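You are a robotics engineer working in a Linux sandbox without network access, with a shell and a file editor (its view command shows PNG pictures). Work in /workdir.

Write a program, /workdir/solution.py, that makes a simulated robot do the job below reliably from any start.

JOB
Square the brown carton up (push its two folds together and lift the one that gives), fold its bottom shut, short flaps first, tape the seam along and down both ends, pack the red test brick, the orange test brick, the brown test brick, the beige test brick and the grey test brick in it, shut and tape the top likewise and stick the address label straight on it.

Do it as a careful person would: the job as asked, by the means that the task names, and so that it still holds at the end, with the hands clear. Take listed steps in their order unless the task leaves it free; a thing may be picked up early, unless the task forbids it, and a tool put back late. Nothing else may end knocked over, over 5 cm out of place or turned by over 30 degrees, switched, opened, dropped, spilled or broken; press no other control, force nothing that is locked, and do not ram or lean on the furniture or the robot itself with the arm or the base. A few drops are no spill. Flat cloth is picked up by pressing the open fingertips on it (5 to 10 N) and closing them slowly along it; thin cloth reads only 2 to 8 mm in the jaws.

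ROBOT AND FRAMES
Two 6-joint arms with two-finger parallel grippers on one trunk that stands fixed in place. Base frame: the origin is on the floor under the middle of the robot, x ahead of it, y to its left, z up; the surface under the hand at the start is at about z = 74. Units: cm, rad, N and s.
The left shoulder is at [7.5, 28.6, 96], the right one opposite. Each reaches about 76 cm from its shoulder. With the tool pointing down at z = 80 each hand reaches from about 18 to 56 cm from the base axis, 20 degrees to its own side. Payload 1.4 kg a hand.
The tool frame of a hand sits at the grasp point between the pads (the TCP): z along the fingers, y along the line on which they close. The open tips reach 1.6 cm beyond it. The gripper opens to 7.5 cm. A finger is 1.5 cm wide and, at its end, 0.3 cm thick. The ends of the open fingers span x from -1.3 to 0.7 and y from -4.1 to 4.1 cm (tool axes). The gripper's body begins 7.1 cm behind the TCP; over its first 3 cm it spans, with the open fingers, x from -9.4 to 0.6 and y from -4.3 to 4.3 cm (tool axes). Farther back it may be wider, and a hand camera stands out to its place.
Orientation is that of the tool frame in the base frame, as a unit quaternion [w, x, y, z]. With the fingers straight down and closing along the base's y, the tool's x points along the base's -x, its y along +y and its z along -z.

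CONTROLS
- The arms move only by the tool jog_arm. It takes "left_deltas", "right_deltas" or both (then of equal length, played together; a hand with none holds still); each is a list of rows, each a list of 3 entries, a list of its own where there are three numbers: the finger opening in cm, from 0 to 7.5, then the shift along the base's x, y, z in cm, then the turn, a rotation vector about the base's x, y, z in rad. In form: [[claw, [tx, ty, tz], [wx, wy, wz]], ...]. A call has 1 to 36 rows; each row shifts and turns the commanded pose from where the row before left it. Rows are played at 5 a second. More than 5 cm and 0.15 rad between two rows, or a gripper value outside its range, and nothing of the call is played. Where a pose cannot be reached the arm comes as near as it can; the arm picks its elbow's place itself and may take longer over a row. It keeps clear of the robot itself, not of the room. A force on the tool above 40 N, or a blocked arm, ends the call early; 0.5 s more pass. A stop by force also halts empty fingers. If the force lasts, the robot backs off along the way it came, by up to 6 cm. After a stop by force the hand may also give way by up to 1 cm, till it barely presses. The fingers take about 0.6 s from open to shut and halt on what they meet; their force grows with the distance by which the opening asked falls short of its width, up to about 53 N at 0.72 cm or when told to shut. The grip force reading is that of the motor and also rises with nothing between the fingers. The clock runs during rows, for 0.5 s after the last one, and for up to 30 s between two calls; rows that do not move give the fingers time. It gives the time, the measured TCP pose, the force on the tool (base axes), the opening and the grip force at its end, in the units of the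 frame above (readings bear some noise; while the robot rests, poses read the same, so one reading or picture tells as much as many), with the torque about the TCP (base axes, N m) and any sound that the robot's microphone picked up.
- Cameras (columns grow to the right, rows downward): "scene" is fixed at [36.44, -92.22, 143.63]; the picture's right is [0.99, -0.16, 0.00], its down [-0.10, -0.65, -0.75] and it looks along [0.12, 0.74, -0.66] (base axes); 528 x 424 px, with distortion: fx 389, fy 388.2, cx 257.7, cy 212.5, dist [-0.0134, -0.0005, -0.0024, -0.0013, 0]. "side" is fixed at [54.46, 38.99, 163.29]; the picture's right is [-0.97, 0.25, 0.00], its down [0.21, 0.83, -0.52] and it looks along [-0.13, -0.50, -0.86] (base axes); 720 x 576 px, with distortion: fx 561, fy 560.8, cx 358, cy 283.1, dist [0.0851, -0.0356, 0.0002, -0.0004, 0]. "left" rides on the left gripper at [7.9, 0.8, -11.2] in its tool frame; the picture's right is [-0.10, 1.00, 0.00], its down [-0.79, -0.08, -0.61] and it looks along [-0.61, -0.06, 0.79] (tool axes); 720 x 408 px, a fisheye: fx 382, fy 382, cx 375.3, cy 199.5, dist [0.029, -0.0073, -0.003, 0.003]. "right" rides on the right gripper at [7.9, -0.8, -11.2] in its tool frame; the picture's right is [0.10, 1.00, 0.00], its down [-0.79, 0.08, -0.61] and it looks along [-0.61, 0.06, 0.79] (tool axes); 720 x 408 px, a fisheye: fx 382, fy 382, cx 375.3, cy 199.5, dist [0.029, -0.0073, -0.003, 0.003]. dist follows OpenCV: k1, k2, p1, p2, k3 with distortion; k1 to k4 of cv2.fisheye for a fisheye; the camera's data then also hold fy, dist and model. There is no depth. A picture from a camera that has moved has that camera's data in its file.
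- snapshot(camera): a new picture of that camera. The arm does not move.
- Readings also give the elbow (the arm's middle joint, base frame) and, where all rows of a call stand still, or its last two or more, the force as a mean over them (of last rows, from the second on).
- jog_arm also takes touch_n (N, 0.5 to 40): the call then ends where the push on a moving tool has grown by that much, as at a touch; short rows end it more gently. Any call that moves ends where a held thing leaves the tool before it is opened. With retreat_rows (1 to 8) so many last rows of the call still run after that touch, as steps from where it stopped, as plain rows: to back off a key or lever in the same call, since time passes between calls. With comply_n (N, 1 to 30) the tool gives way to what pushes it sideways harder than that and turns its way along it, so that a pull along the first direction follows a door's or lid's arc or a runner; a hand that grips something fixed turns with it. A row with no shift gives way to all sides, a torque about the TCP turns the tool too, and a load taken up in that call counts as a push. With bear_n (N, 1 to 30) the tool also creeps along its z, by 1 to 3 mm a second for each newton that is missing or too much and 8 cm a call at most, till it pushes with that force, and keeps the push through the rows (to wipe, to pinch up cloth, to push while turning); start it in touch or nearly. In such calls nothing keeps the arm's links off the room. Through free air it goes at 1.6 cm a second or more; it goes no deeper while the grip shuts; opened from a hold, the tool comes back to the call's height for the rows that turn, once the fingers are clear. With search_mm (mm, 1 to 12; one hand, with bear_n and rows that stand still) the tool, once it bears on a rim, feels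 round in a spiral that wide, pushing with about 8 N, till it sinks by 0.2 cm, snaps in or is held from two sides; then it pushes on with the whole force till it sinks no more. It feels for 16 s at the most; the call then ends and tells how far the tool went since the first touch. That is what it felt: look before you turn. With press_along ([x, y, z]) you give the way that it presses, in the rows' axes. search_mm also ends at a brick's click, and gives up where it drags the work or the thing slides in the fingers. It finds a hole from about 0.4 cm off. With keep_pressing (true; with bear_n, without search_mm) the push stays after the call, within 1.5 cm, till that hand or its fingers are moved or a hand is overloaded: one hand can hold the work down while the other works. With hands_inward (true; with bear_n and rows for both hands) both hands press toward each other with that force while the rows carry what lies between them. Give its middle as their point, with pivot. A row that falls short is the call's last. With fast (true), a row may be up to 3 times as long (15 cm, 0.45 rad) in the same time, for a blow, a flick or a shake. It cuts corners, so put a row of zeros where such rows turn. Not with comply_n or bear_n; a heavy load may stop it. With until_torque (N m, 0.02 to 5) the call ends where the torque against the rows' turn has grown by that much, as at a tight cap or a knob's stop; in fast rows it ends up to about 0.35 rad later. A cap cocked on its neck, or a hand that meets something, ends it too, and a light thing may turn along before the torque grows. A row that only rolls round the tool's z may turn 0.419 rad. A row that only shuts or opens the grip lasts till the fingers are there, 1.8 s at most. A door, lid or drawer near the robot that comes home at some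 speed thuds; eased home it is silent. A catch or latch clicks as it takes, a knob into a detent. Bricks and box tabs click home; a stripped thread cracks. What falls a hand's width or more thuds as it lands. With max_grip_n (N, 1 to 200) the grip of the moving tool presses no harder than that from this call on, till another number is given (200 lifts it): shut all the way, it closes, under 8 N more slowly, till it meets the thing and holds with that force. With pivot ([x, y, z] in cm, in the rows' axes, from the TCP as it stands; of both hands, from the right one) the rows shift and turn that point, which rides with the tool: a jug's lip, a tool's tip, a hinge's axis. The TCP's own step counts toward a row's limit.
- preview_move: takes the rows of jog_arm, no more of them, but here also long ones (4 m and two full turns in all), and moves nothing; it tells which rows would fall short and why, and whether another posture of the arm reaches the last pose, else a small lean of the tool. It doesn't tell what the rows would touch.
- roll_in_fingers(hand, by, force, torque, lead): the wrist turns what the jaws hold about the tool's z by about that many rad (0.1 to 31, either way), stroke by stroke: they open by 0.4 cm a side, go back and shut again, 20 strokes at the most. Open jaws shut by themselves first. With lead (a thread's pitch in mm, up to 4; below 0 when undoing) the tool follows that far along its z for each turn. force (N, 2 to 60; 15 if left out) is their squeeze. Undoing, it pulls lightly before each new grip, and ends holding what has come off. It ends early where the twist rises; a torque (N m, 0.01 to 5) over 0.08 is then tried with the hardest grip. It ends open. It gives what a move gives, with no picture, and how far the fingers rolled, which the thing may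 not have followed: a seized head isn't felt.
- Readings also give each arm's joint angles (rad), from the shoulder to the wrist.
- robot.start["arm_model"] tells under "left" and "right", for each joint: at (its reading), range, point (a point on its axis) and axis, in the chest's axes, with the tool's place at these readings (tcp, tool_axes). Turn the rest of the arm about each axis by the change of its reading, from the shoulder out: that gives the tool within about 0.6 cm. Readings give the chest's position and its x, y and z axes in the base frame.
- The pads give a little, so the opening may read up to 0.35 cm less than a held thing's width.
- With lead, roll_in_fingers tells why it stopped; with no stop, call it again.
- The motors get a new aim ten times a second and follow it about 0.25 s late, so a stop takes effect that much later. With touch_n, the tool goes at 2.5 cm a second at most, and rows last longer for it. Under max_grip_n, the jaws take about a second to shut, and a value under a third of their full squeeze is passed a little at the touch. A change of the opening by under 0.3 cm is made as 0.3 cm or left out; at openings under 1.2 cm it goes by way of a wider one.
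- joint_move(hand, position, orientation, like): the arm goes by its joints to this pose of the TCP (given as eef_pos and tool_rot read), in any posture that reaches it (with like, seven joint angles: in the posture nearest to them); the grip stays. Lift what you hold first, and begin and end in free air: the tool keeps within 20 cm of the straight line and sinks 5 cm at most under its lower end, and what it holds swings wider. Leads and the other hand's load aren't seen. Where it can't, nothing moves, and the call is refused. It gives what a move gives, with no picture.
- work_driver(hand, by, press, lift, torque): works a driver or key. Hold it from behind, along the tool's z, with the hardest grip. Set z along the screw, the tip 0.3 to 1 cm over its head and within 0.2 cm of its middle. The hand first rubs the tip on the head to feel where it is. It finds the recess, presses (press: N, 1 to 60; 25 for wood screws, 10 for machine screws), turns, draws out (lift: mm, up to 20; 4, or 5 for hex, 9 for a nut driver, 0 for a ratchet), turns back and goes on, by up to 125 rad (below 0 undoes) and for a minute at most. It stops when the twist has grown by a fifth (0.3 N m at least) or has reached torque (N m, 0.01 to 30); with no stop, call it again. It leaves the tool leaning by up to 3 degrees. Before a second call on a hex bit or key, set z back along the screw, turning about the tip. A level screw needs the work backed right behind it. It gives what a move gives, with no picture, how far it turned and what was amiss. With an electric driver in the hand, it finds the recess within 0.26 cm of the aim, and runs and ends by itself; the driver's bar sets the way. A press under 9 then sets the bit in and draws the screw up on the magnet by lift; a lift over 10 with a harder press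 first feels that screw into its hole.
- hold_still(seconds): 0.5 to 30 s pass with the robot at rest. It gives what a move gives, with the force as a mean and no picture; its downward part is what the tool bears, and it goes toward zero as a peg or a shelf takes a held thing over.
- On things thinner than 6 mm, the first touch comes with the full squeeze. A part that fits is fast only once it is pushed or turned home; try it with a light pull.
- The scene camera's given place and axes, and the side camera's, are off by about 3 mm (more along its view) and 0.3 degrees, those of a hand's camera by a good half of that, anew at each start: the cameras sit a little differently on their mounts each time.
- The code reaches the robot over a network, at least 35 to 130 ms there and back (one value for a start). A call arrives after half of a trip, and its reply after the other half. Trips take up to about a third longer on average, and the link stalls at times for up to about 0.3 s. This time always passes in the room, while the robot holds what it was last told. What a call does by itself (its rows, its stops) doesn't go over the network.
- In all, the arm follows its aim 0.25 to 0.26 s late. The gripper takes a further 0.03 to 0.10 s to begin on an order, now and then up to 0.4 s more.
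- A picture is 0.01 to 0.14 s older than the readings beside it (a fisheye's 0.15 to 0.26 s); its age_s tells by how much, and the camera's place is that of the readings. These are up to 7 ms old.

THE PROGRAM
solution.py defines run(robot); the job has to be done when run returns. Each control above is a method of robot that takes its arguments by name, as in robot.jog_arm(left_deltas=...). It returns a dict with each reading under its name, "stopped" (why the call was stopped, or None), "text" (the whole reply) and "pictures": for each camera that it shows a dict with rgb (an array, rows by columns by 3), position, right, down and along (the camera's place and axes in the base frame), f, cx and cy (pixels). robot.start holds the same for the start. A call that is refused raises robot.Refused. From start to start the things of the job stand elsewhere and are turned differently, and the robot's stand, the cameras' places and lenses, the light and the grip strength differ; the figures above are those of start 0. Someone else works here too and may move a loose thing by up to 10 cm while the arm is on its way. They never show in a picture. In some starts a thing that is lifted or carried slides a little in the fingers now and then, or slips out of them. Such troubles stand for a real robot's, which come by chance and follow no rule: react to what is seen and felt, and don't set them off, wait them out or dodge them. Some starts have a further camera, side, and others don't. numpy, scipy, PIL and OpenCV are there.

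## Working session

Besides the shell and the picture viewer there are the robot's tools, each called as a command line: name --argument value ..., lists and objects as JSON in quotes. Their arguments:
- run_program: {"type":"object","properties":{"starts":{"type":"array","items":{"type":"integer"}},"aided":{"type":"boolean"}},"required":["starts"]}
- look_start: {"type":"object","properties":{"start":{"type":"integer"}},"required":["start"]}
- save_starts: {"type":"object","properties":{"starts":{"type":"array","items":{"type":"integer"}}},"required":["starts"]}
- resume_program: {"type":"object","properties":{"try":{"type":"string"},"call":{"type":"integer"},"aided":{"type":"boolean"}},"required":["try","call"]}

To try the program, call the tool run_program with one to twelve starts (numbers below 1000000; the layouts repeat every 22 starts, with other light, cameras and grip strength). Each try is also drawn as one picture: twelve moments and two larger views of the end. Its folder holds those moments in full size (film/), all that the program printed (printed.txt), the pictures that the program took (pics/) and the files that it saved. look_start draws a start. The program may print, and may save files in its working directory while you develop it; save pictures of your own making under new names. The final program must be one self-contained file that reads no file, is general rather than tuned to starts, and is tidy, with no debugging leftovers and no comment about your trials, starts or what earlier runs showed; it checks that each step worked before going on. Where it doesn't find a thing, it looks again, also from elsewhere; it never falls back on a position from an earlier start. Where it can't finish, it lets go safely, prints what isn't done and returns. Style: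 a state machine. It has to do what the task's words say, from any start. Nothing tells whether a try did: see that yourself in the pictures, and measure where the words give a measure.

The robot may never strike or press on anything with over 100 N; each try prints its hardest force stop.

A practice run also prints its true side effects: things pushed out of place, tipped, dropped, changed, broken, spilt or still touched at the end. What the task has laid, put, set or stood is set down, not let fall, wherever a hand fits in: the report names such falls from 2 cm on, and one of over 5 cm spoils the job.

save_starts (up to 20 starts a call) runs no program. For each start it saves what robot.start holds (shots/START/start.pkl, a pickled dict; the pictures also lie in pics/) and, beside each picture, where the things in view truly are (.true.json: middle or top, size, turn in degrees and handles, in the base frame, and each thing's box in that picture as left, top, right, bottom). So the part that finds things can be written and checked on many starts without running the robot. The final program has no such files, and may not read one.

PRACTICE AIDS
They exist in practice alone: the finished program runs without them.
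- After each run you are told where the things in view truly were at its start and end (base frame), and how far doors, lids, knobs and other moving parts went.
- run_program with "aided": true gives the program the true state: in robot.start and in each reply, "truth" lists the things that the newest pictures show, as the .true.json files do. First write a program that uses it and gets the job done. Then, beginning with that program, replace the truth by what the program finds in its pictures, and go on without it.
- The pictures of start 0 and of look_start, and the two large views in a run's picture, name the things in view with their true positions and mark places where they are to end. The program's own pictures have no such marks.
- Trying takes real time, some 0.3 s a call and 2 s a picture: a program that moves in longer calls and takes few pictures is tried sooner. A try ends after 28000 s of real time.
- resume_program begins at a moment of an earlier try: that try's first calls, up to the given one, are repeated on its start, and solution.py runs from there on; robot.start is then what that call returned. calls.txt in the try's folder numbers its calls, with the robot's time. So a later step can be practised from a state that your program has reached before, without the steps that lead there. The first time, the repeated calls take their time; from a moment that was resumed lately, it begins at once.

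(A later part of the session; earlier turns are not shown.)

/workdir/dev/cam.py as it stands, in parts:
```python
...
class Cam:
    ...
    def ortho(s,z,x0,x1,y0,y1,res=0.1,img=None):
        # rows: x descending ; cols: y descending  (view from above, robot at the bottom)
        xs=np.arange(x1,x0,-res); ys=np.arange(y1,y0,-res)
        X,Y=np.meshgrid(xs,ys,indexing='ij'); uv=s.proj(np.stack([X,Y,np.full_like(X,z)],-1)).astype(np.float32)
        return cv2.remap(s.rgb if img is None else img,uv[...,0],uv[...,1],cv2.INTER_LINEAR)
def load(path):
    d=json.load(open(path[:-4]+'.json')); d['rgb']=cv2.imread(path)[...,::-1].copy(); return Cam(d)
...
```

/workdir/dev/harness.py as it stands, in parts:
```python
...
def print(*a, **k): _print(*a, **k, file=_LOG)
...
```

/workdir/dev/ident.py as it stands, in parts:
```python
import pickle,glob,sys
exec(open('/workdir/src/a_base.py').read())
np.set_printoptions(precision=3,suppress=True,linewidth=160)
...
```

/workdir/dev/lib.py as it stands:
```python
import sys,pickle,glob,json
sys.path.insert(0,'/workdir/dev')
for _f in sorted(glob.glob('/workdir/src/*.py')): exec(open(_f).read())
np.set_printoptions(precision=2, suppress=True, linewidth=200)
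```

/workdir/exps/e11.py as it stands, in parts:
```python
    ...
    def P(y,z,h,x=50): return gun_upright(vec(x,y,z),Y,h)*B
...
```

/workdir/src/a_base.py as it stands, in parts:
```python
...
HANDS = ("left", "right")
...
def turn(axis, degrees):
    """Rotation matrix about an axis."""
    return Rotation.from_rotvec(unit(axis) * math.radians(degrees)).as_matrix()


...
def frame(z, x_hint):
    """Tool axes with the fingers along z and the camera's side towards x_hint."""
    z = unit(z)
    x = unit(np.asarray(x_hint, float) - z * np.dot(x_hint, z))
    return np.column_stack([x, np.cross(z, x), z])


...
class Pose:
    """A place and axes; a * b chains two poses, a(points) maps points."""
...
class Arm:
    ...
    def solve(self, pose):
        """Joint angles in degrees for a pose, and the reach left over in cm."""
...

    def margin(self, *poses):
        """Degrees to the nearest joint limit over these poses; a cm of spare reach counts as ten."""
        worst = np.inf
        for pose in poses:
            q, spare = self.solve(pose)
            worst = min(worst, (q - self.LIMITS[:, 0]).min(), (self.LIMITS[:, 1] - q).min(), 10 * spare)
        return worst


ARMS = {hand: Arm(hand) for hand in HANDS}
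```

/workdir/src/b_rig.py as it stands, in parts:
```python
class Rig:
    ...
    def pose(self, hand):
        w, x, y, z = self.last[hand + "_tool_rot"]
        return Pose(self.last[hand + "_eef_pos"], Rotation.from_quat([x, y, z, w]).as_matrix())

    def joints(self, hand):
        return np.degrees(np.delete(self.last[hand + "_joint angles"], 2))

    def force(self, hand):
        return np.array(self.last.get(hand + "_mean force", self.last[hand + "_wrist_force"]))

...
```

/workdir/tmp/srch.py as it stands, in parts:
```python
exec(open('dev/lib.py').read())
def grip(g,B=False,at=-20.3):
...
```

View /workdir/tmp/s.png

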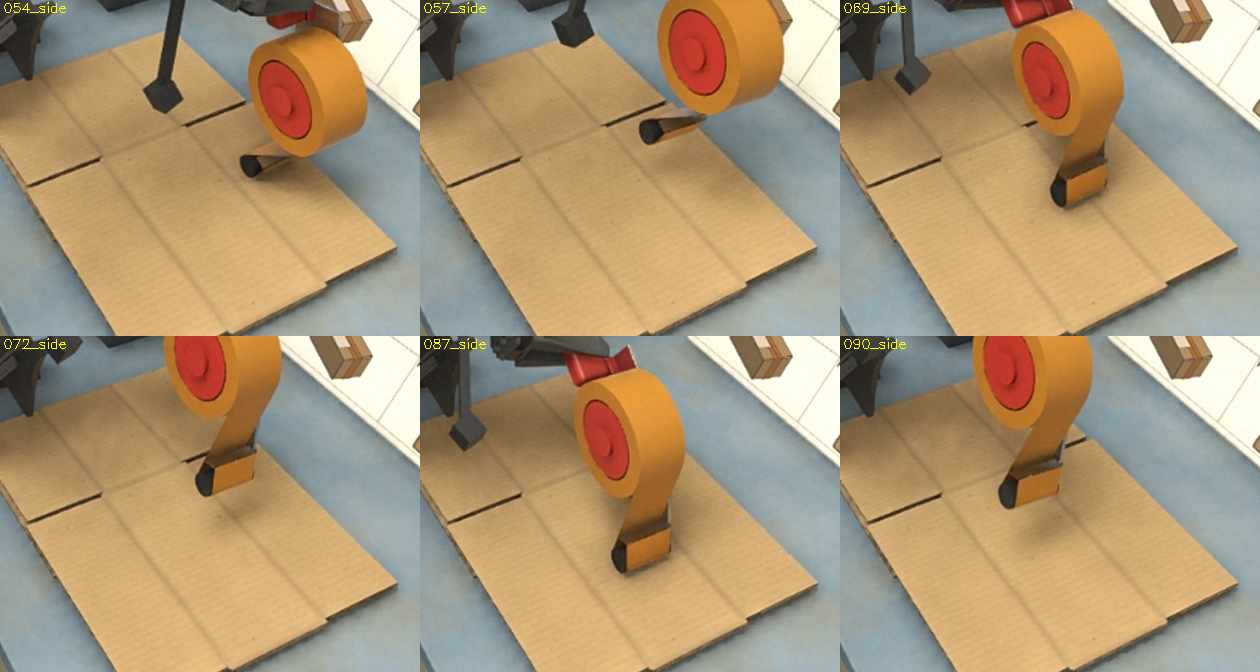

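```bash
cd /workdir
for r in 009 010 011; do sed -n '/^def experiment/,$p' runs/${r}_start4/solution.py; grep -v '^#.*preview' runs/${r}_start4/log.txt | cut -c1-150; done
```

```text
def experiment(spy, rig):
    xc,yA,yB=47,0.5,-40.5
    RL=frame([0.2,-0.45,-1],[-1,0,0]); RR=frame([0.2,0.42,-1],[-1,0,0])
    rig.move(left=tip(RL,[xc,yA+1.5,90]),right=tip(RR,[xc,yB-1.5,90]),claws={'left':0,'right':0})
    gl,gr=tip(RL,[xc,yA+1.2,76]),tip(RR,[xc,yB-1.2,76])
    rig.move(left=gl,right=gr); rig.settle(left=gl,right=gr)
    rig.move(left=rig.aim['left'].shifted([0,0,-3]),right=rig.aim['right'].shifted([0,0,-2.6]),speed=1,rest=2)
    rig.move(left=rig.aim['left'].shifted([0,-2,0]),right=rig.aim['right'].shifted([0,2,0]),speed=1,rest=2)
    rig.move(left=rig.aim['left'].shifted([0,-2,-.5]),right=rig.aim['right'].shifted([0,2,0]),speed=1,rest=2)
    report(spy,'pushed',['left','right'])
    a0=rig.aim['right']
    for d in ([0,1,1],[0,1.5,2.5],[0,2,4],[0,2.5,5.5],[0,3.5,7.5],[0,5,10],[0,7.5,12.5],[0,11,15],[0,15,16.5]):
        rig.move(right=a0.shifted(d),speed=.6,rest=2)
        report(spy,'lift')
    report(spy,'end',['left','right','side'])

RESUME = None
#1 t4 jog l p[46.6  3.2 91.7] F[-3.  2.  0.] w0.00 | r p[ 46.6 -42.6  91.7] F[-2.  2. -0.] w0.00 
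#2 t6 jog l p[47.1  2.6 78.3] F[0. 0. 2.] w0.00 | r p[ 46.7 -42.6  78.4] F[-2.  1.  3.] w0.00 
#3 t7 jog l p[46.7  2.4 77.3] F[1. 0. 3.] w0.00 | r p[ 46.6 -42.3  77.2] F[-6.  3.  2.] w0.00 
#4 t8 jog r p[ 46.6 -42.3  77.2] F[-4.  1.  1.] w0.00 
#5 t9 jog l p[46.8  2.3 76.2] F[-10.   5.  11.] w0.00 | r p[ 46.9 -42.4  75.3] F[-1. -1.  5.] w0.00 
#6 t11 jog l p[47.2  1.9 76. ] F[-12.  10.  12.] w0.00 | r p[ 47.  -42.2  75.3] F[ 4. -9.  5.] w0.00 
#7 t12 jog l p[47.6  0.7 75.6] F[-11.  13.  13.] w0.00 | r p[ 47.3 -41.1  75.4] F[  5. -10.   5.] w0.00 
   TRUE pushed kw 178; lbf 0; ltf 0; lw 2; rbf -0; rtf -0; rw 2; carton [47.0, -11.2, 74.2] yaw -90.0 tilt 0; pe gun [48.4, -53.6, 76.9] yaw 10.0 tilt
#10 t14 jog r p[ 47.3 -40.9  75.5] F[  6. -11.   2.] w0.00 
   TRUE lift kw 178; lbf 0; ltf 0; lw 2; rbf -0; rtf -0; rw 2; carton [47.0, -11.2, 74.2] yaw -90.0 tilt 0; pe gun [48.4, -53.6, 76.9] yaw 10.0 tilt 0
#11 t16 jog r p[ 47.1 -40.8  75.7] F[  5. -11.  -3.] w0.00 
   TRUE lift kw 178; lbf 0; ltf 0; lw 2; rbf -0; rtf -0; rw 2; carton [46.9, -11.2, 74.2] yaw -90.0 tilt 0; pe gun [48.4, -53.6, 76.9] yaw 10.0 tilt 0
#12 t18 jog r p[ 47.8 -40.7  77.1] F[  4. -10.  -3.] w0.00 
   TRUE lift kw 178; lbf 0; ltf 0; lw 2; rbf -0; rtf -0; rw 2; carton [47.1, -11.2, 74.6] yaw -89.0 tilt 2; pe gun [48.4, -53.6, 76.9] yaw 10.0 tilt 0
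#13 t19 jog r p[ 47.9 -40.5  78.6] F[  3. -11.  -3.] w0.00 
   TRUE lift kw 178; lbf 0; ltf 0; lw 2; rbf -0; rtf -0; rw 2; carton [47.2, -11.2, 75.0] yaw -89.0 tilt 4; pe gun [48.4, -53.6, 76.9] yaw 10.0 tilt 0
#14 t21 jog r p[ 48.1 -40.2  80.7] F[  1. -11.  -2.] w0.00 
   TRUE lift kw 178; lbf 0; ltf 0; lw 2; rbf -0; rtf -0; rw 2; carton [47.2, -11.1, 75.6] yaw -89.0 tilt 7; pe gun [48.4, -53.6, 76.9] yaw 10.0 tilt 0
#15 t23 jog r p[ 48.2 -39.6  83.3] F[  0. -12.  -1.] w0.00 
   TRUE lift kw 178; lbf 0; ltf 0; lw 2; rbf -0; rtf -0; rw 2; carton [47.3, -11.0, 76.4] yaw -88.0 tilt 11; pe gun [48.4, -53.6, 76.9] yaw 10.0 tilt 
#16 t25 jog r p[ 49.1 -38.7  86.3] F[  3. -17.   1.] w0.00 
   TRUE lift kw 178; ftf 0; lbf 0; ltf 0; lw 2; rbf -0; rtf -0; rw 2; carton [47.5, -10.9, 77.2] yaw -87.0 tilt 15
#17 t28 jog r p[ 50.5 -37.2  89.8] F[  3. -19.   4.] w0.00 
   TRUE lift kw 178; ftf 0; lbf 0; ltf 0; lw 2; rbf -0; rtf -0; rw 2; carton [48.0, -10.6, 78.2] yaw -85.0 tilt 20
#18 t31 jog r p[ 52.2 -35.4  92.8] F[  2. -23.   7.] w0.00 
   TRUE lift kw 178; ftf 0; lbf 0; ltf 0; lw 2; rbf -0; rtf -0; rw 2; carton [48.5, -10.2, 79.1] yaw -82.0 tilt 24
   TRUE end kw 178; ftf 0; lbf 0; ltf 0; lw 2; rbf -0; rtf -0; rw 2; carton [48.5, -10.2, 79.1] yaw -82.0 tilt 24
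def experiment(spy, rig):
    for i in range(7):
        rig.move(left=rig.aim['left'].shifted([0,-1.2,-.2]),right=rig.aim['right'].shifted([0,1.3,.15]),speed=.6,rest=3)
        report(spy,'push')
    report(spy,'end',['left','right','side'])
    for i in range(4):
        rig.move(right=rig.aim['right'].shifted([0,0,1]),speed=.6,rest=3)
        report(spy,'lift')
    report(spy,'end',['left','right','side'])

RESUME = (9, 11)
#12 t18 jog l p[47.6  0.6 75.6] F[-8. 16. 15.] w0.00 | r p[ 47.6 -40.6  75.8] F[  6. -13.  -3.] w0.00 
   TRUE push kw 178; lbf 0; ltf 0; lw 2; rbf -0; rtf -0; rw 2; carton [47.1, -11.2, 74.2] yaw -89.0 tilt 0; pe gun [48.4, -53.6, 76.9] yaw 10.0 tilt 0
#13 t20 jog l p[47.6  0.5 75.7] F[-8. 18. 17.] w0.00 | r p[ 47.9 -40.5  76. ] F[  4. -14.  -2.] w0.00 
   TRUE push kw 178; lbf 0; ltf 0; lw 2; rbf -0; rtf -0; rw 2; carton [47.2, -11.2, 74.2] yaw -89.0 tilt 0; pe gun [48.4, -53.6, 76.9] yaw 10.0 tilt 0
#14 t22 jog l p[47.6  0.3 75.6] F[-8. 20. 18.] w0.00 | r p[ 48.1 -40.3  76.1] F[  5. -17.  -2.] w0.00 
   TRUE push kw 178; lbf 0; ltf 0; lw 2; rbf -0; rtf -0; rw 2; carton [47.2, -11.2, 74.2] yaw -89.0 tilt 0; pe gun [48.4, -53.6, 76.9] yaw 10.0 tilt 0
#15 t23 jog l p[47.6  0.2 75.7] F[-8. 22. 20.] w0.00 | r p[ 48.4 -40.1  76.3] F[  6. -19.  -2.] w0.00 
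   TRUE push kw 178; lbf 0; ltf 0; lw 2; rbf -0; rtf -0; rw 2; carton [47.3, -11.2, 74.3] yaw -88.0 tilt 1; pe gun [48.4, -53.6, 76.9] yaw 10.0 tilt 0
#16 t26 jog l p[47.6  0.  75.6] F[-8. 23. 22.] w0.00 | r p[ 48.8 -40.   76.5] F[  6. -21.  -2.] w0.00 
   TRUE push kw 178; lbf 0; ltf 0; lw 2; rbf -0; rtf -0; rw 2; carton [47.4, -11.2, 74.3] yaw -88.0 tilt 1; pe gun [48.4, -53.6, 76.9] yaw 10.0 tilt 0
#17 t27 jog l p[47.6 -0.1 75.7] F[-8. 25. 23.] w0.00 | r p[ 49.2 -39.8  76.9] F[  5. -23.  -1.] w0.00 
   TRUE push kw 175; lbf 0; ltf 0; lw 5; rbf -0; rtf -0; rw 5; carton [47.5, -11.3, 74.2] yaw -87.0 tilt 0; pe gun [48.4, -53.6, 76.9] yaw 10.0 tilt 0
#18 t29 jog l p[47.6 -0.2 75.7] F[-8. 26. 25.] w0.00 | r p[ 49.6 -39.7  77.2] F[  3. -24.  -1.] w0.00 
   TRUE push kw 174; lbf 0; ltf 0; lw 6; rbf -0; rtf -0; rw 6; carton [47.6, -11.3, 74.2] yaw -87.0 tilt 0; pe gun [48.4, -53.6, 76.9] yaw 10.0 tilt 0
   TRUE end kw 174; lbf 0; ltf 0; lw 6; rbf -0; rtf -0; rw 6; carton [47.6, -11.3, 74.2] yaw -87.0 tilt 0; pe gun [48.4, -53.6, 76.9] yaw 10.0 tilt 0
#22 t31 jog r p[ 49.7 -39.5  78.2] F[  2. -23.  -2.] w0.00 
   TRUE lift kw 171; lbf 0; ltf 0; lw 9; rbf -0; rtf -0; rw 9; carton [47.7, -11.3, 74.2] yaw -86.0 tilt 0; pe gun [48.4, -53.6, 76.9] yaw 10.0 tilt 0
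#23 t33 jog r p[ 49.9 -39.4  79.3] F[  0. -22.  -0.] w0.00 
   TRUE lift kw 167; lbf 0; ltf 0; lw 13; rbf -0; rtf -0; rw 13; carton [47.7, -11.3, 74.2] yaw -86.0 tilt 0; pe gun [48.4, -53.6, 76.9] yaw 10.0 tilt
#24 t35 jog r p[ 49.9 -39.   80.5] F[  1. -21.   1.] w0.00 
   TRUE lift kw 163; lbf 0; ltf 0; lw 17; rbf -0; rtf -0; rw 17; carton [47.8, -11.3, 74.2] yaw -86.0 tilt 0; pe gun [48.4, -53.6, 76.9] yaw 10.0 tilt
#25 t36 jog r p[ 50.  -38.7  81.7] F[  0. -20.   2.] w0.00 
   TRUE lift kw 158; lbf 0; ltf 0; lw 22; rbf -0; rtf -0; rw 22; carton [47.8, -11.4, 74.2] yaw -86.0 tilt 0; pe gun [48.4, -53.6, 76.9] yaw 10.0 tilt
   TRUE end kw 158; lbf 0; ltf 0; lw 22; rbf -0; rtf -0; rw 22; carton [47.8, -11.4, 74.2] yaw -86.0 tilt 0; pe gun [48.4, -53.6, 76.9] yaw 10.0 tilt 
def experiment(spy, rig):
    print(rig.aim['left'].p, rig.aim['right'].p)
    u=turn(Z,4)@Y
    C=vec(48.6,-23.3,74.3); RR=rig.aim['right'].R; RL=rig.aim['left'].R
    A=rig.pose('left').p
    def B(th,off):
        t=math.radians(th); p=C+16.3*(-math.cos(t)*u+math.sin(t)*Z)+0.6*(-math.sin(t)*u-math.cos(t)*Z)
        return tip(RR,p+off*u)
    for th,off,lo in ((26,7,8),(35,5,6),(45,4,5),(60,3,4),(75,3,4),(85,3,4)):
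        rig.move(right=B(th,off),left=Pose(A+[0,-lo,-2],RL),speed=1,rest=2)
        report(spy,'arc %d'%th)
    report(spy,'end',['left','right','side'])
    for th in (70,55,40,25):
        rig.move(right=B(th,0),speed=1,rest=4)
        report(spy,'back %d'%th)
    report(spy,'end',['side'])

RESUME = (10, 25)
[ 46.29 -10.34  71.65] [ 46.79 -27.41  81.69]
#26 t38 jog l p[47.8  0.  75.7] F[ 6. 10. 17.] w0.00 | r p[ 51.3 -38.4  83.4] F[-7. -8.  3.] w0.00 
   TRUE arc 26 kw 151; ftf 0; lbf 0; ltf 0; lw 29; rbf -0; rtf -0; rw 29; carton [48.3, -11.4, 74.2] yaw -84.0 tilt 0
#27 t40 jog l p[47.8  0.2 75.7] F[ 5. 10. 16.] w0.00 | r p[ 51.2 -37.5  85.1] F[-2. -6.  1.] w0.00 
   TRUE arc 35 kw 144; ftf 0; lbf 0; ltf 0; lw 36; rbf -0; rtf -0; rw 36; carton [48.3, -11.4, 74.2] yaw -84.0 tilt 0
#28 t42 jog l p[47.8  0.4 75.7] F[ 5.  8. 15.] w0.00 | r p[ 50.8 -36.4  86.6] F[ 2. -9.  0.] w0.00 
   TRUE arc 45 kw 138; ftf 0; lbf 0; ltf 0; lw 42; rbf -0; rtf -0; rw 42; carton [48.2, -11.4, 74.2] yaw -84.0 tilt 0
#29 t43 jog l p[47.8  0.4 75.7] F[ 5.  8. 14.] w0.00 | r p[ 49.9 -31.4  89.7] F[ 4. -4.  1.] w0.00 
   TRUE arc 60 kw 115; ftf 0; lbf 0; ltf 0; lw 65; rbf -0; rtf -0; rw 65; carton [48.0, -11.5, 74.3] yaw -85.0 tilt 0
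#30 t45 jog l p[47.8  0.4 75.7] F[ 3.  8. 14.] w0.00 | r p[ 48.9 -26.9  90.5] F[ 3. -3. -1.] w0.00 
   TRUE arc 75 kw 100; ftf 0; lbf 0; ltf 0; lw 80; rbf -0; rtf -0; rw 80; carton [47.8, -11.5, 74.5] yaw -86.0 tilt 1
#31 t47 jog l p[47.8  0.4 75.7] F[ 3.  9. 14.] w0.00 | r p[ 48.9 -25.9  91.1] F[ 7. -7.  1.] w0.00 
   TRUE arc 85 kw 98; ftf 0; lbf 0; ltf 0; lw 82; rbf -0; rtf -0; rw 82; carton [47.7, -11.8, 74.6] yaw -86.0 tilt 2
   TRUE end ktf 0; kw 98; ftf 0; lbf 0; ltf 0; lw 82; rbf -0; rtf -0; rw 82; carton [47.7, -11.8, 74.6] yaw -86.0 tilt 2
#35 t50 jog r p[ 48.8 -30.4  91. ] F[-8.  2. -2.] w0.00 
   TRUE back 70 ktf 0; kw 117; ftf 0; lbf 0; ltf 0; lw 63; rbf -0; rtf -0; rw 63; carton [47.6, -11.5, 75.2] yaw -87.0 tilt 5
#36 t53 jog r p[ 49.1 -34.   88.9] F[-7.  2. -2.] w0.00 
   TRUE back 55 ktf 0; kw 127; ftf 0; lbf 0; ltf 0; lw 53; rbf -0; rtf -0; rw 53; carton [47.6, -11.5, 74.7] yaw -87.0 tilt 3
#37 t55 jog r p[ 48.9 -37.   86.1] F[-7.  3.  0.] w0.00 
   TRUE back 40 ktf 0; kw 137; ftf 0; lbf 0; ltf 0; lw 43; rbf -0; rtf -0; rw 43; carton [47.5, -11.4, 74.2] yaw -87.0 tilt 0
#38 t58 jog r p[ 49.1 -39.3  82.6] F[-7.  3.  1.] w0.00 
   TRUE back 25 kw 151; ftf 0; lbf 0; ltf 0; lw 29; rbf -0; rtf -0; rw 29; carton [47.5, -11.4, 74.2] yaw -87.0 tilt 0; pe gun [48.4, -53.6, 76.9] yaw
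   TRUE end kw 151; lbf 0; ltf 0; lw 29; rbf -0; rtf -0; rw 29; carton [47.5, -11.4, 74.2] yaw -87.0 tilt 0; pe gun [48.4, -53.6, 76.9] yaw 10.0 tilt 
```

```bash
cd /workdir && python3 - <<'E'
s=open('src/a_base.py').read()
s=s.replace('''    def margin(self, *poses):''','''    def chain(self, q):
        """The tool's pose at these joint angles, with each joint's axis and a point on it."""
        s = self.sign
        R, at = turn(Z, s * q[0]), self.base
        axes, points = [s * Z], [at]
        links = [(2 * X, Y, q[1]), (self.UPPER * Z, Y, q[2] - 90),
                 (self.FORE * (turn(Y, -self.FORE_TILT) @ X), Y, q[3]),
                 (self.WRIST * X, -s * Z, q[4] - 90), (0 * X, s * X, q[5])]
        for link, axis, angle in links:
            at = at + R @ link
            axes.append(R @ axis)
            points.append(at)
            R = R @ turn(axis, angle)
        tool = Pose(at, R) * Pose((self.HAND, 0, -self.OFFSET), frame(X, -Z))
        return tool, np.array(axes), np.array(points)

    def margin(self, *poses):''')
open('src/a_base.py','w').write(s)
E
python3 - <<'E'
exec(open('dev/lib.py').read())
import matplotlib; matplotlib.use('Agg'); import matplotlib.pyplot as plt
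D=[]
for r in ('009','010','011','012','013','014','015'):
    _,saved=pickle.load(open(glob.glob(f'runs/{r}_*/ckpt.pkl')[0],'rb'))
    for n,b in saved.items():
        st=pickle.loads(b); l=st['last']
        if 'short' in l['text'] or l['stopped']: continue
        for h in HANDS:
            A=ARMS[h]; q=np.degrees(np.delete(l[h+'_joint angles'],2)); qc,_=A.solve(Pose(*st['aim'][h]))
            tool,ax,pt=A.chain(q)
            assert np.linalg.norm(tool.p-l[h+'_eef_pos'])<.2,(tool.p,l[h+'_eef_pos'])
            F=np.array(l[h+'_wrist_force']); M=np.array(l[h+'_moment'])
            tau=np.cross(ax,(tool.p-pt)/100)@F+ax@M
            D.append(np.r_[h=='left',qc-q,tau])
D=np.unique(np.array(D),axis=0)
f,a=plt.subplots(2,3,figsize=(13,7))
for i in range(6):
    b=a.flat[i]; b.scatter(D[:,1+i],D[:,7+i],c=D[:,0],s=9,cmap='coolwarm'); b.grid(); k=np.polyfit(np.radians(D[:,1+i]),D[:,7+i],1); b.set_title('j%d k=%.1f'%(i+1,-k[0]))
plt.tight_layout(); plt.savefig('tmp/s.png',dpi=80)
E
```

```text
Traceback (most recent call last):
  File "<stdin>", line 2, in <module>
ModuleNotFoundError: No module named 'matplotlib'
```

View /workdir/tmp/s.png

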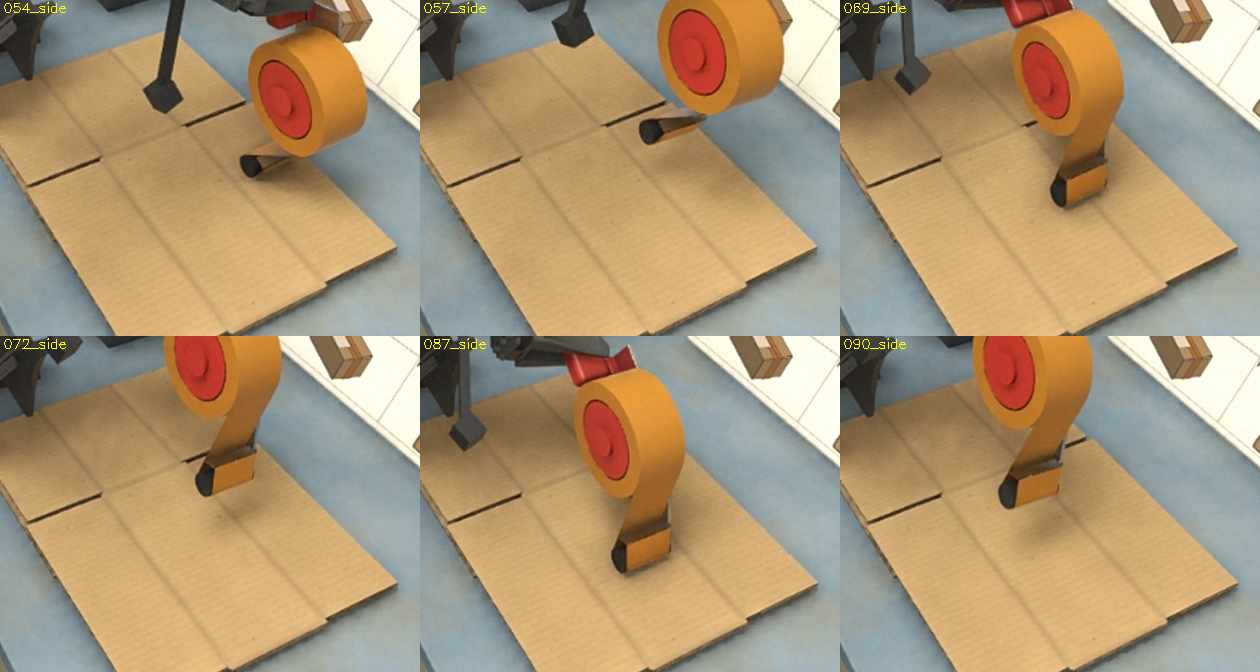

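```bash
cd /workdir && cat >> dev/lib.py <<'E'
def scatter(x,y,c=None,title='',size=(300,400)):
    H,W=size; im=np.full((H,W,3),255,np.uint8); x=np.array(x); y=np.array(y)
    x0,x1,y0,y1=min(x.min(),0),max(x.max(),0),min(y.min(),0),max(y.max(),0)
    f=lambda a,b:(int(15+(a-x0)/(x1-x0+1e-9)*(W-30)),int(H-15-(b-y0)/(y1-y0+1e-9)*(H-40)))
    cv2.line(im,f(x0,0),f(x1,0),(180,180,180)); cv2.line(im,f(0,y0),f(0,y1),(180,180,180))
    for i in range(len(x)): cv2.circle(im,f(x[i],y[i]),2,(0,0,220) if c is not None and c[i] else (200,0,0),-1)
    cv2.putText(im,'%s x %.1f..%.1f y %.1f..%.1f'%(title,x0,x1,y0,y1),(4,14),0,.45,(0,0,0)); cv2.rectangle(im,(0,0),(W-1,H-1),(0,0,0)); return im
E
cat > dev/ident.py <<'E'
exec(open('dev/lib.py').read())
D=[]
for r in sys.argv[1:]:
    _,saved=pickle.load(open(glob.glob(f'runs/{r}_*/ckpt.pkl')[0],'rb'))
    for n,b in saved.items():
        st=pickle.loads(b); l=st['last']
        if 'short' in l['text'] or l['stopped']: continue
        for h in HANDS:
            A=ARMS[h]; q=np.degrees(np.delete(l[h+'_joint angles'],2)); qc,_=A.solve(Pose(*st['aim'][h]))
            tool,ax,pt=A.chain(q)
            assert np.linalg.norm(tool.p-l[h+'_eef_pos'])<.2,(tool.p,l[h+'_eef_pos'])
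            F=np.array(l[h+'_wrist_force']); M=np.array(l[h+'_moment'])
            tau=np.cross(ax,(tool.p-pt)/100)@F+ax@M
            D.append(np.r_[h=='left',qc-q,tau])
D=np.unique(np.array(D),axis=0)
T=[scatter(D[:,1+i],-D[:,7+i],D[:,0],'j%d k=%.1f'%(i+1,-np.polyfit(np.radians(D[:,1+i]),D[:,7+i],1)[0])) for i in range(6)]
cv2.imwrite('tmp/s.png',np.vstack([np.hstack(T[:3]),np.hstack(T[3:])]))
E
python3 dev/ident.py 009 010 011 012 013 014 015
```

```text
(no output)
```

View /workdir/tmp/s.png

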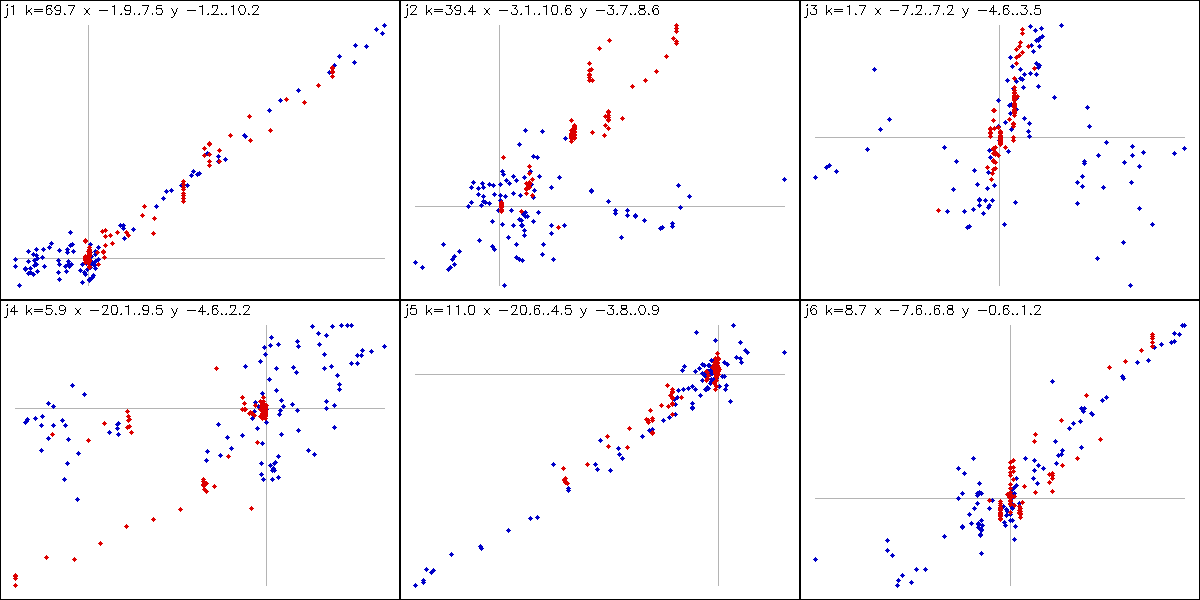

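```bash
cd /workdir && python3 - <<'E'
exec(open('dev/lib.py').read())
K=np.array([80,80,80,10,10,10.])
for r,h,ns in (('013','right',(2,4,7,9,18,24)),('015','right',(27,29,35,37,39,40,43,48,63)),('010','left',(5,7,12,15,18,25)),('010','right',(7,15,18,25))):
    _,saved=pickle.load(open(glob.glob(f'runs/{r}_*/ckpt.pkl')[0],'rb'))
    for n in ns:
        st=pickle.loads(saved[n]); l=st['last']; A=ARMS[h]
        q=np.degrees(np.delete(l[h+'_joint angles'],2)); qc,_=A.solve(Pose(*st['aim'][h]))
        tool,ax,pt=A.chain(q); J=np.c_[np.cross(ax,(tool.p-pt)/100),ax]
        W=-np.linalg.solve(J,K*np.radians(qc-q)); R=np.r_[l[h+'_wrist_force'],l[h+'_moment']]
        print(r,n,'dq',np.round(qc-q,1),'tau',np.round(-K*np.radians(qc-q),1),'Jt.read',np.round(J@R,1),'F',np.round(W[:3]),np.round(R[:3]))
E
```

```text
013 2 dq [ 0.1  0.8  0.4 -0.9 -0.3  0. ] tau [-0.1 -1.1 -0.6  0.2  0.  -0. ] Jt.read [ 0.3 -0.5 -0.2  0.1 -0.1  0.1] F [ 0. -0.  3.] [0. 1. 1.]
013 4 dq [ 0.1  1.3 -0.  -0.6 -0.3  0.2] tau [-0.2 -1.8  0.1  0.1  0.  -0. ] Jt.read [ 0.2 -0.5 -0.3 -0.1 -0.  -0. ] F [-5.  3.  4.] [1. 0. 1.]
013 7 dq [ 0.1 -1.8 -1.8  1.2 -0.6  0. ] tau [-0.1  2.5  2.5 -0.2  0.1 -0. ] Jt.read [ 0.4  2.9  1.6  0.  -0.  -0. ] F [-6.  5. -8.] [ 0.  1. -7.]
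013 9 dq [-0.  -0.2 -1.   1.4 -2.3 -0. ] tau [ 0.1  0.3  1.4 -0.2  0.4  0. ] Jt.read [ 0.5  1.9  1.  -0.1  0.3 -0. ] F [-8.  8. -3.] [ 0.  1. -4.]
013 18 dq [-1.4  5.1 -7.2  3.9 -0.7 -2. ] tau [ 2.  -7.1 10.  -0.7  0.1  0.4] Jt.read [ 0.7  0.4  1.3  1.2 -0.  -0.2] F [-90. 121. -25.] [-3.  4.  0.]
013 24 dq [-1.3  0.6 -6.7  5.9 -2.9 -1.3] tau [ 1.8 -0.9  9.4 -1.   0.5  0.2] Jt.read [ 0.2  2.4  0.9 -0.5  0.5 -0. ] F [-60.  82. -11.] [ 1.  0. -6.]
015 27 dq [ -0.9  -0.7   7.2 -17.   -0.8  -1.4] tau [  1.3   1.  -10.    3.    0.1   0.2] Jt.read [-0.7  1.6  0.4 -0.1  0.3  0.1] F [38. -2. 43.] [ 5. -2. -3.]
015 29 dq [ -1.4   1.6   5.4 -18.   -0.4  -1.2] tau [ 1.9 -2.2 -7.5  3.1  0.1  0.2] Jt.read [ 0.3  2.2  2.2  1.1 -0.1  0.2] F [17.  3. 39.] [ 1.  0. -5.]
015 35 dq [ -1.3   1.9   5.1 -17.4  -0.4  -1.2] tau [ 1.9 -2.7 -7.1  3.   0.1  0.2] Jt.read [ 0.2  0.9  1.4  0.8 -0.1  0.2] F [20.  2. 36.] [-2.  1. -2.]
015 37 dq [ -1.1   6.7   3.4 -14.5  -0.2  -1.2] tau [ 1.6 -9.3 -4.7  2.5  0.   0.2] Jt.read [ 0.4 -1.  -0.9 -0.4 -0.1  0.2] F [-7.  6. 44.] [0. 1. 3.]
015 39 dq [ -0.7   4.8   3.2 -11.9   0.4  -1.9] tau [ 1.  -6.7 -4.5  2.1 -0.1  0.3] Jt.read [ 0.3  0.2  1.2  0.5 -0.2  0.2] F [ 0.  2. 31.] [-4.  1. -0.]
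015 40 dq [ -0.4   4.3   4.  -12.5   0.5  -1.1] tau [ 0.6 -6.  -5.6  2.2 -0.1  0.2] Jt.read [-0.6  0.3  1.6  0.6  0.3 -0. ] F [ 7.  3. 32.] [-5. -2. -1.]
015 43 dq [ -0.5  -1.9   5.9 -15.    0.6  -1.5] tau [ 0.7  2.6 -8.3  2.6 -0.1  0.3] Jt.read [ 0.1  2.9  2.7  1.2 -0.2  0.2] F [47. 11. 32.] [-0.  0. -6.]
015 48 dq [ -1.9   5.1   5.1 -19.1  -1.5  -4.8] tau [ 2.6 -7.1 -7.2  3.3  0.3  0.8] Jt.read [ 0.   0.5  0.6  0.3 -0.1  0.3] F [-2. 13. 51.] [-0.  0. -1.]
015 63 dq [-0.5  1.3  1.5  2.2 -0.3  1.6] tau [ 0.7 -1.8 -2.1 -0.4  0.1 -0.3] Jt.read [ 0.3 -2.4 -1.6 -1.1  0.1 -0.8] F [3. 4. 8.] [-1.  1.  7.]
010 5 dq [ 0.3  3.5  0.2 -3.  -0.8 -0.1] tau [-0.3 -4.9 -0.3  0.5  0.1  0. ] Jt.read [ 0.3 -3.5  0.3  1.2 -0.1 -0. ] F [-11.   6.  12.] [-9.  4. 11.]
010 7 dq [ 2.4  4.1 -0.2 -4.8 -3.1 -0. ] tau [-3.4 -5.7  0.3  0.8  0.5  0. ] Jt.read [-2.6 -4.   1.   2.2  0.4 -0.2] F [-15.  15.  14.] [-10.  12.  13.]
010 12 dq [ 3.3  4.6 -0.3 -6.9 -3.3  1. ] tau [-4.6 -6.4  0.4  1.2  0.6 -0.2] Jt.read [-4.2 -4.2  1.1  2.6  0.6 -0.4] F [-16.  19.  16.] [-8. 16. 14.]
010 15 dq [  5.    5.9  -0.2 -13.2  -6.2   3.8] tau [-7.  -8.2  0.2  2.3  1.1 -0.7] Jt.read [-7.  -6.4  0.5  3.5  1.3 -0.9] F [-17.  27.  21.] [-7. 22. 20.]
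010 18 dq [  6.2   6.6   0.5 -20.1 -10.2   5.5] tau [-8.6 -9.2 -0.8  3.5  1.8 -1. ] Jt.read [-8.4 -7.7  0.   4.4  2.  -1.1] F [-11.  28.  24.] [-7. 25. 24.]
010 25 dq [  6.2   6.6   0.5 -20.1 -10.5   5.5] tau [-8.6 -9.2 -0.8  3.5  1.8 -1. ] Jt.read [-8.2 -8.3 -0.4  4.4  1.9 -1. ] F [-11.  28.  24.] [-6. 24. 25.]
010 7 dq [ 2.4  1.6  1.4 -0.5 -3.3  1.1] tau [-3.3 -2.3 -1.9  0.1  0.6 -0.2] Jt.read [-3.2 -3.5 -3.4 -1.2  0.8 -0.2] F [  2. -10.   6.] [ 4. -9.  6.]
010 15 dq [  5.3  -0.4   1.5   5.3 -14.2   4.9] tau [-7.4  0.5 -2.1 -0.9  2.5 -0.9] Jt.read [-7.3 -1.  -3.  -2.2  2.8 -0.9] F [  7. -20.  -2.] [  4. -19.  -2.]
010 18 dq [  7.5   0.1   1.6   6.8 -20.    6.8] tau [-10.4  -0.2  -2.3  -1.2   3.5  -1.2] Jt.read [-9.9 -1.7 -3.4 -2.2  3.7 -1.2] F [  4. -26.  -1.] [  4. -24.  -0.]
010 25 dq [  6.4   0.9   1.4   7.3 -19.3   5.8] tau [-8.9 -1.3 -2.  -1.3  3.4 -1. ] Jt.read [-8.9 -1.4 -2.  -1.2  3.5 -1. ] F [  0. -20.   1.] [  0. -20.   2.]
```

```bash
cd /workdir && cat > dev/layouts.py <<'E'
exec(open('/workdir/dev/lib.py').read())
from cam import *
def things(s):
    out={}; br={}
    for f in glob.glob(f'/workdir/shots/{s}/pics/*.true.json'):
        for t in json.load(open(f))['things']:
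            if t['name']=='test brick': br[tuple(t['centre'])]=t
            else: out[t['name']]=t
    out['bricks']=list(br.values()); return out
def rect(c,yaw,l,w):
    R=turn(Z,yaw)[:2,:2]; return np.array(c[:2])+np.array([[l,w],[l,-w],[-l,-w],[-l,w]])/2@R.T
E
python3 - <<'E'
exec(open('dev/layouts.py').read())
tiles=[]
for s in range(22):
    cams=[load(f'shots/{s}/pics/000_{c}.png') for c in ('scene','side')]
    res=0.45; ims=[c.ortho(74.5,15,90,-95,45,res) for c in cams]
    im=np.where((ims[0].sum(2)>0)[...,None],ims[0],ims[1])[...,::-1].copy()
    px=lambda P:np.stack([(45-P[:,1])/res,(90-P[:,0])/res],1).astype(np.int32)
    t=things(s)
    for b in t['bricks']+[t['label feeder']]: cv2.polylines(im,[px(rect(b['centre'],b['yaw'],*b['size'][:2]))],True,(0,255,255))
    for y in (-60,-40,-20,0):
        for x in (30,50,70): cv2.circle(im,tuple(px(np.array([[x,y]]))[0].tolist()),1,(255,255,255),-1)
    cv2.putText(im,str(s),(2,12),0,.5,(0,255,0)); tiles.append(im)
while len(tiles)%5: tiles.append(np.zeros_like(tiles[0]))
cv2.imwrite('tmp/s.png',np.vstack([np.hstack(tiles[i:i+5]) for i in range(0,len(tiles),5)]))
E
```

```text
Traceback (most recent call last):
  File "<stdin>", line 9, in <module>
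KeyError: 'label feeder'
```

View /workdir/tmp/s.png

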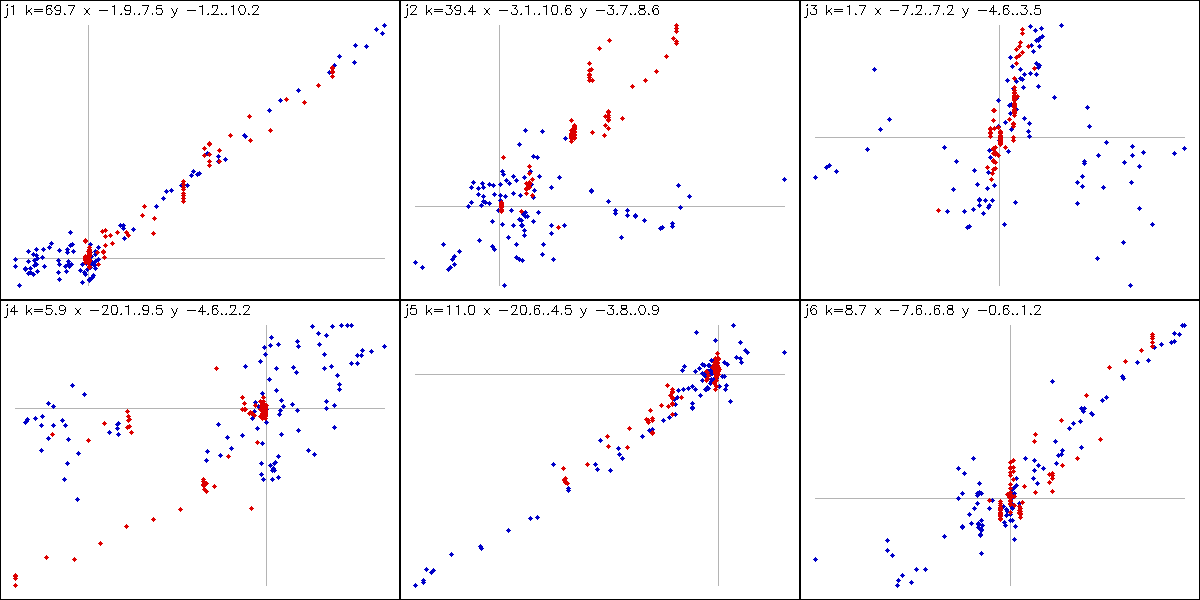

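```bash
cd /workdir && python3 - <<'E'
exec(open('dev/layouts.py').read())
tiles=[]
for s in range(22):
    cams=[load(f'shots/{s}/pics/000_{c}.png') for c in ('scene','side')]
    res=0.45; ims=[c.ortho(74.5,15,90,-95,45,res) for c in cams]
    im=np.where((ims[0].sum(2)>0)[...,None],ims[0],ims[1])[...,::-1].copy()
    px=lambda P:np.stack([(45-P[:,1])/res,(90-P[:,0])/res],1).astype(np.int32)
    t=things(s)
    for b in t['bricks']+([t['label feeder']] if 'label feeder' in t else []): cv2.polylines(im,[px(rect(b['centre'],b['yaw'],*b['size'][:2]))],True,(0,255,255))
    for y in (-60,-40,-20,0):
        for x in (30,50,70): cv2.circle(im,tuple(px(np.array([[x,y]]))[0].tolist()),1,(255,255,255),-1)
    cv2.putText(im,str(s),(2,12),0,.5,(0,255,0)); tiles.append(im)
while len(tiles)%5: tiles.append(np.zeros_like(tiles[0]))
cv2.imwrite('tmp/s.png',np.vstack([np.hstack(tiles[i:i+5]) for i in range(0,len(tiles),5)])); print('ok')
E
```

```text
ok
```

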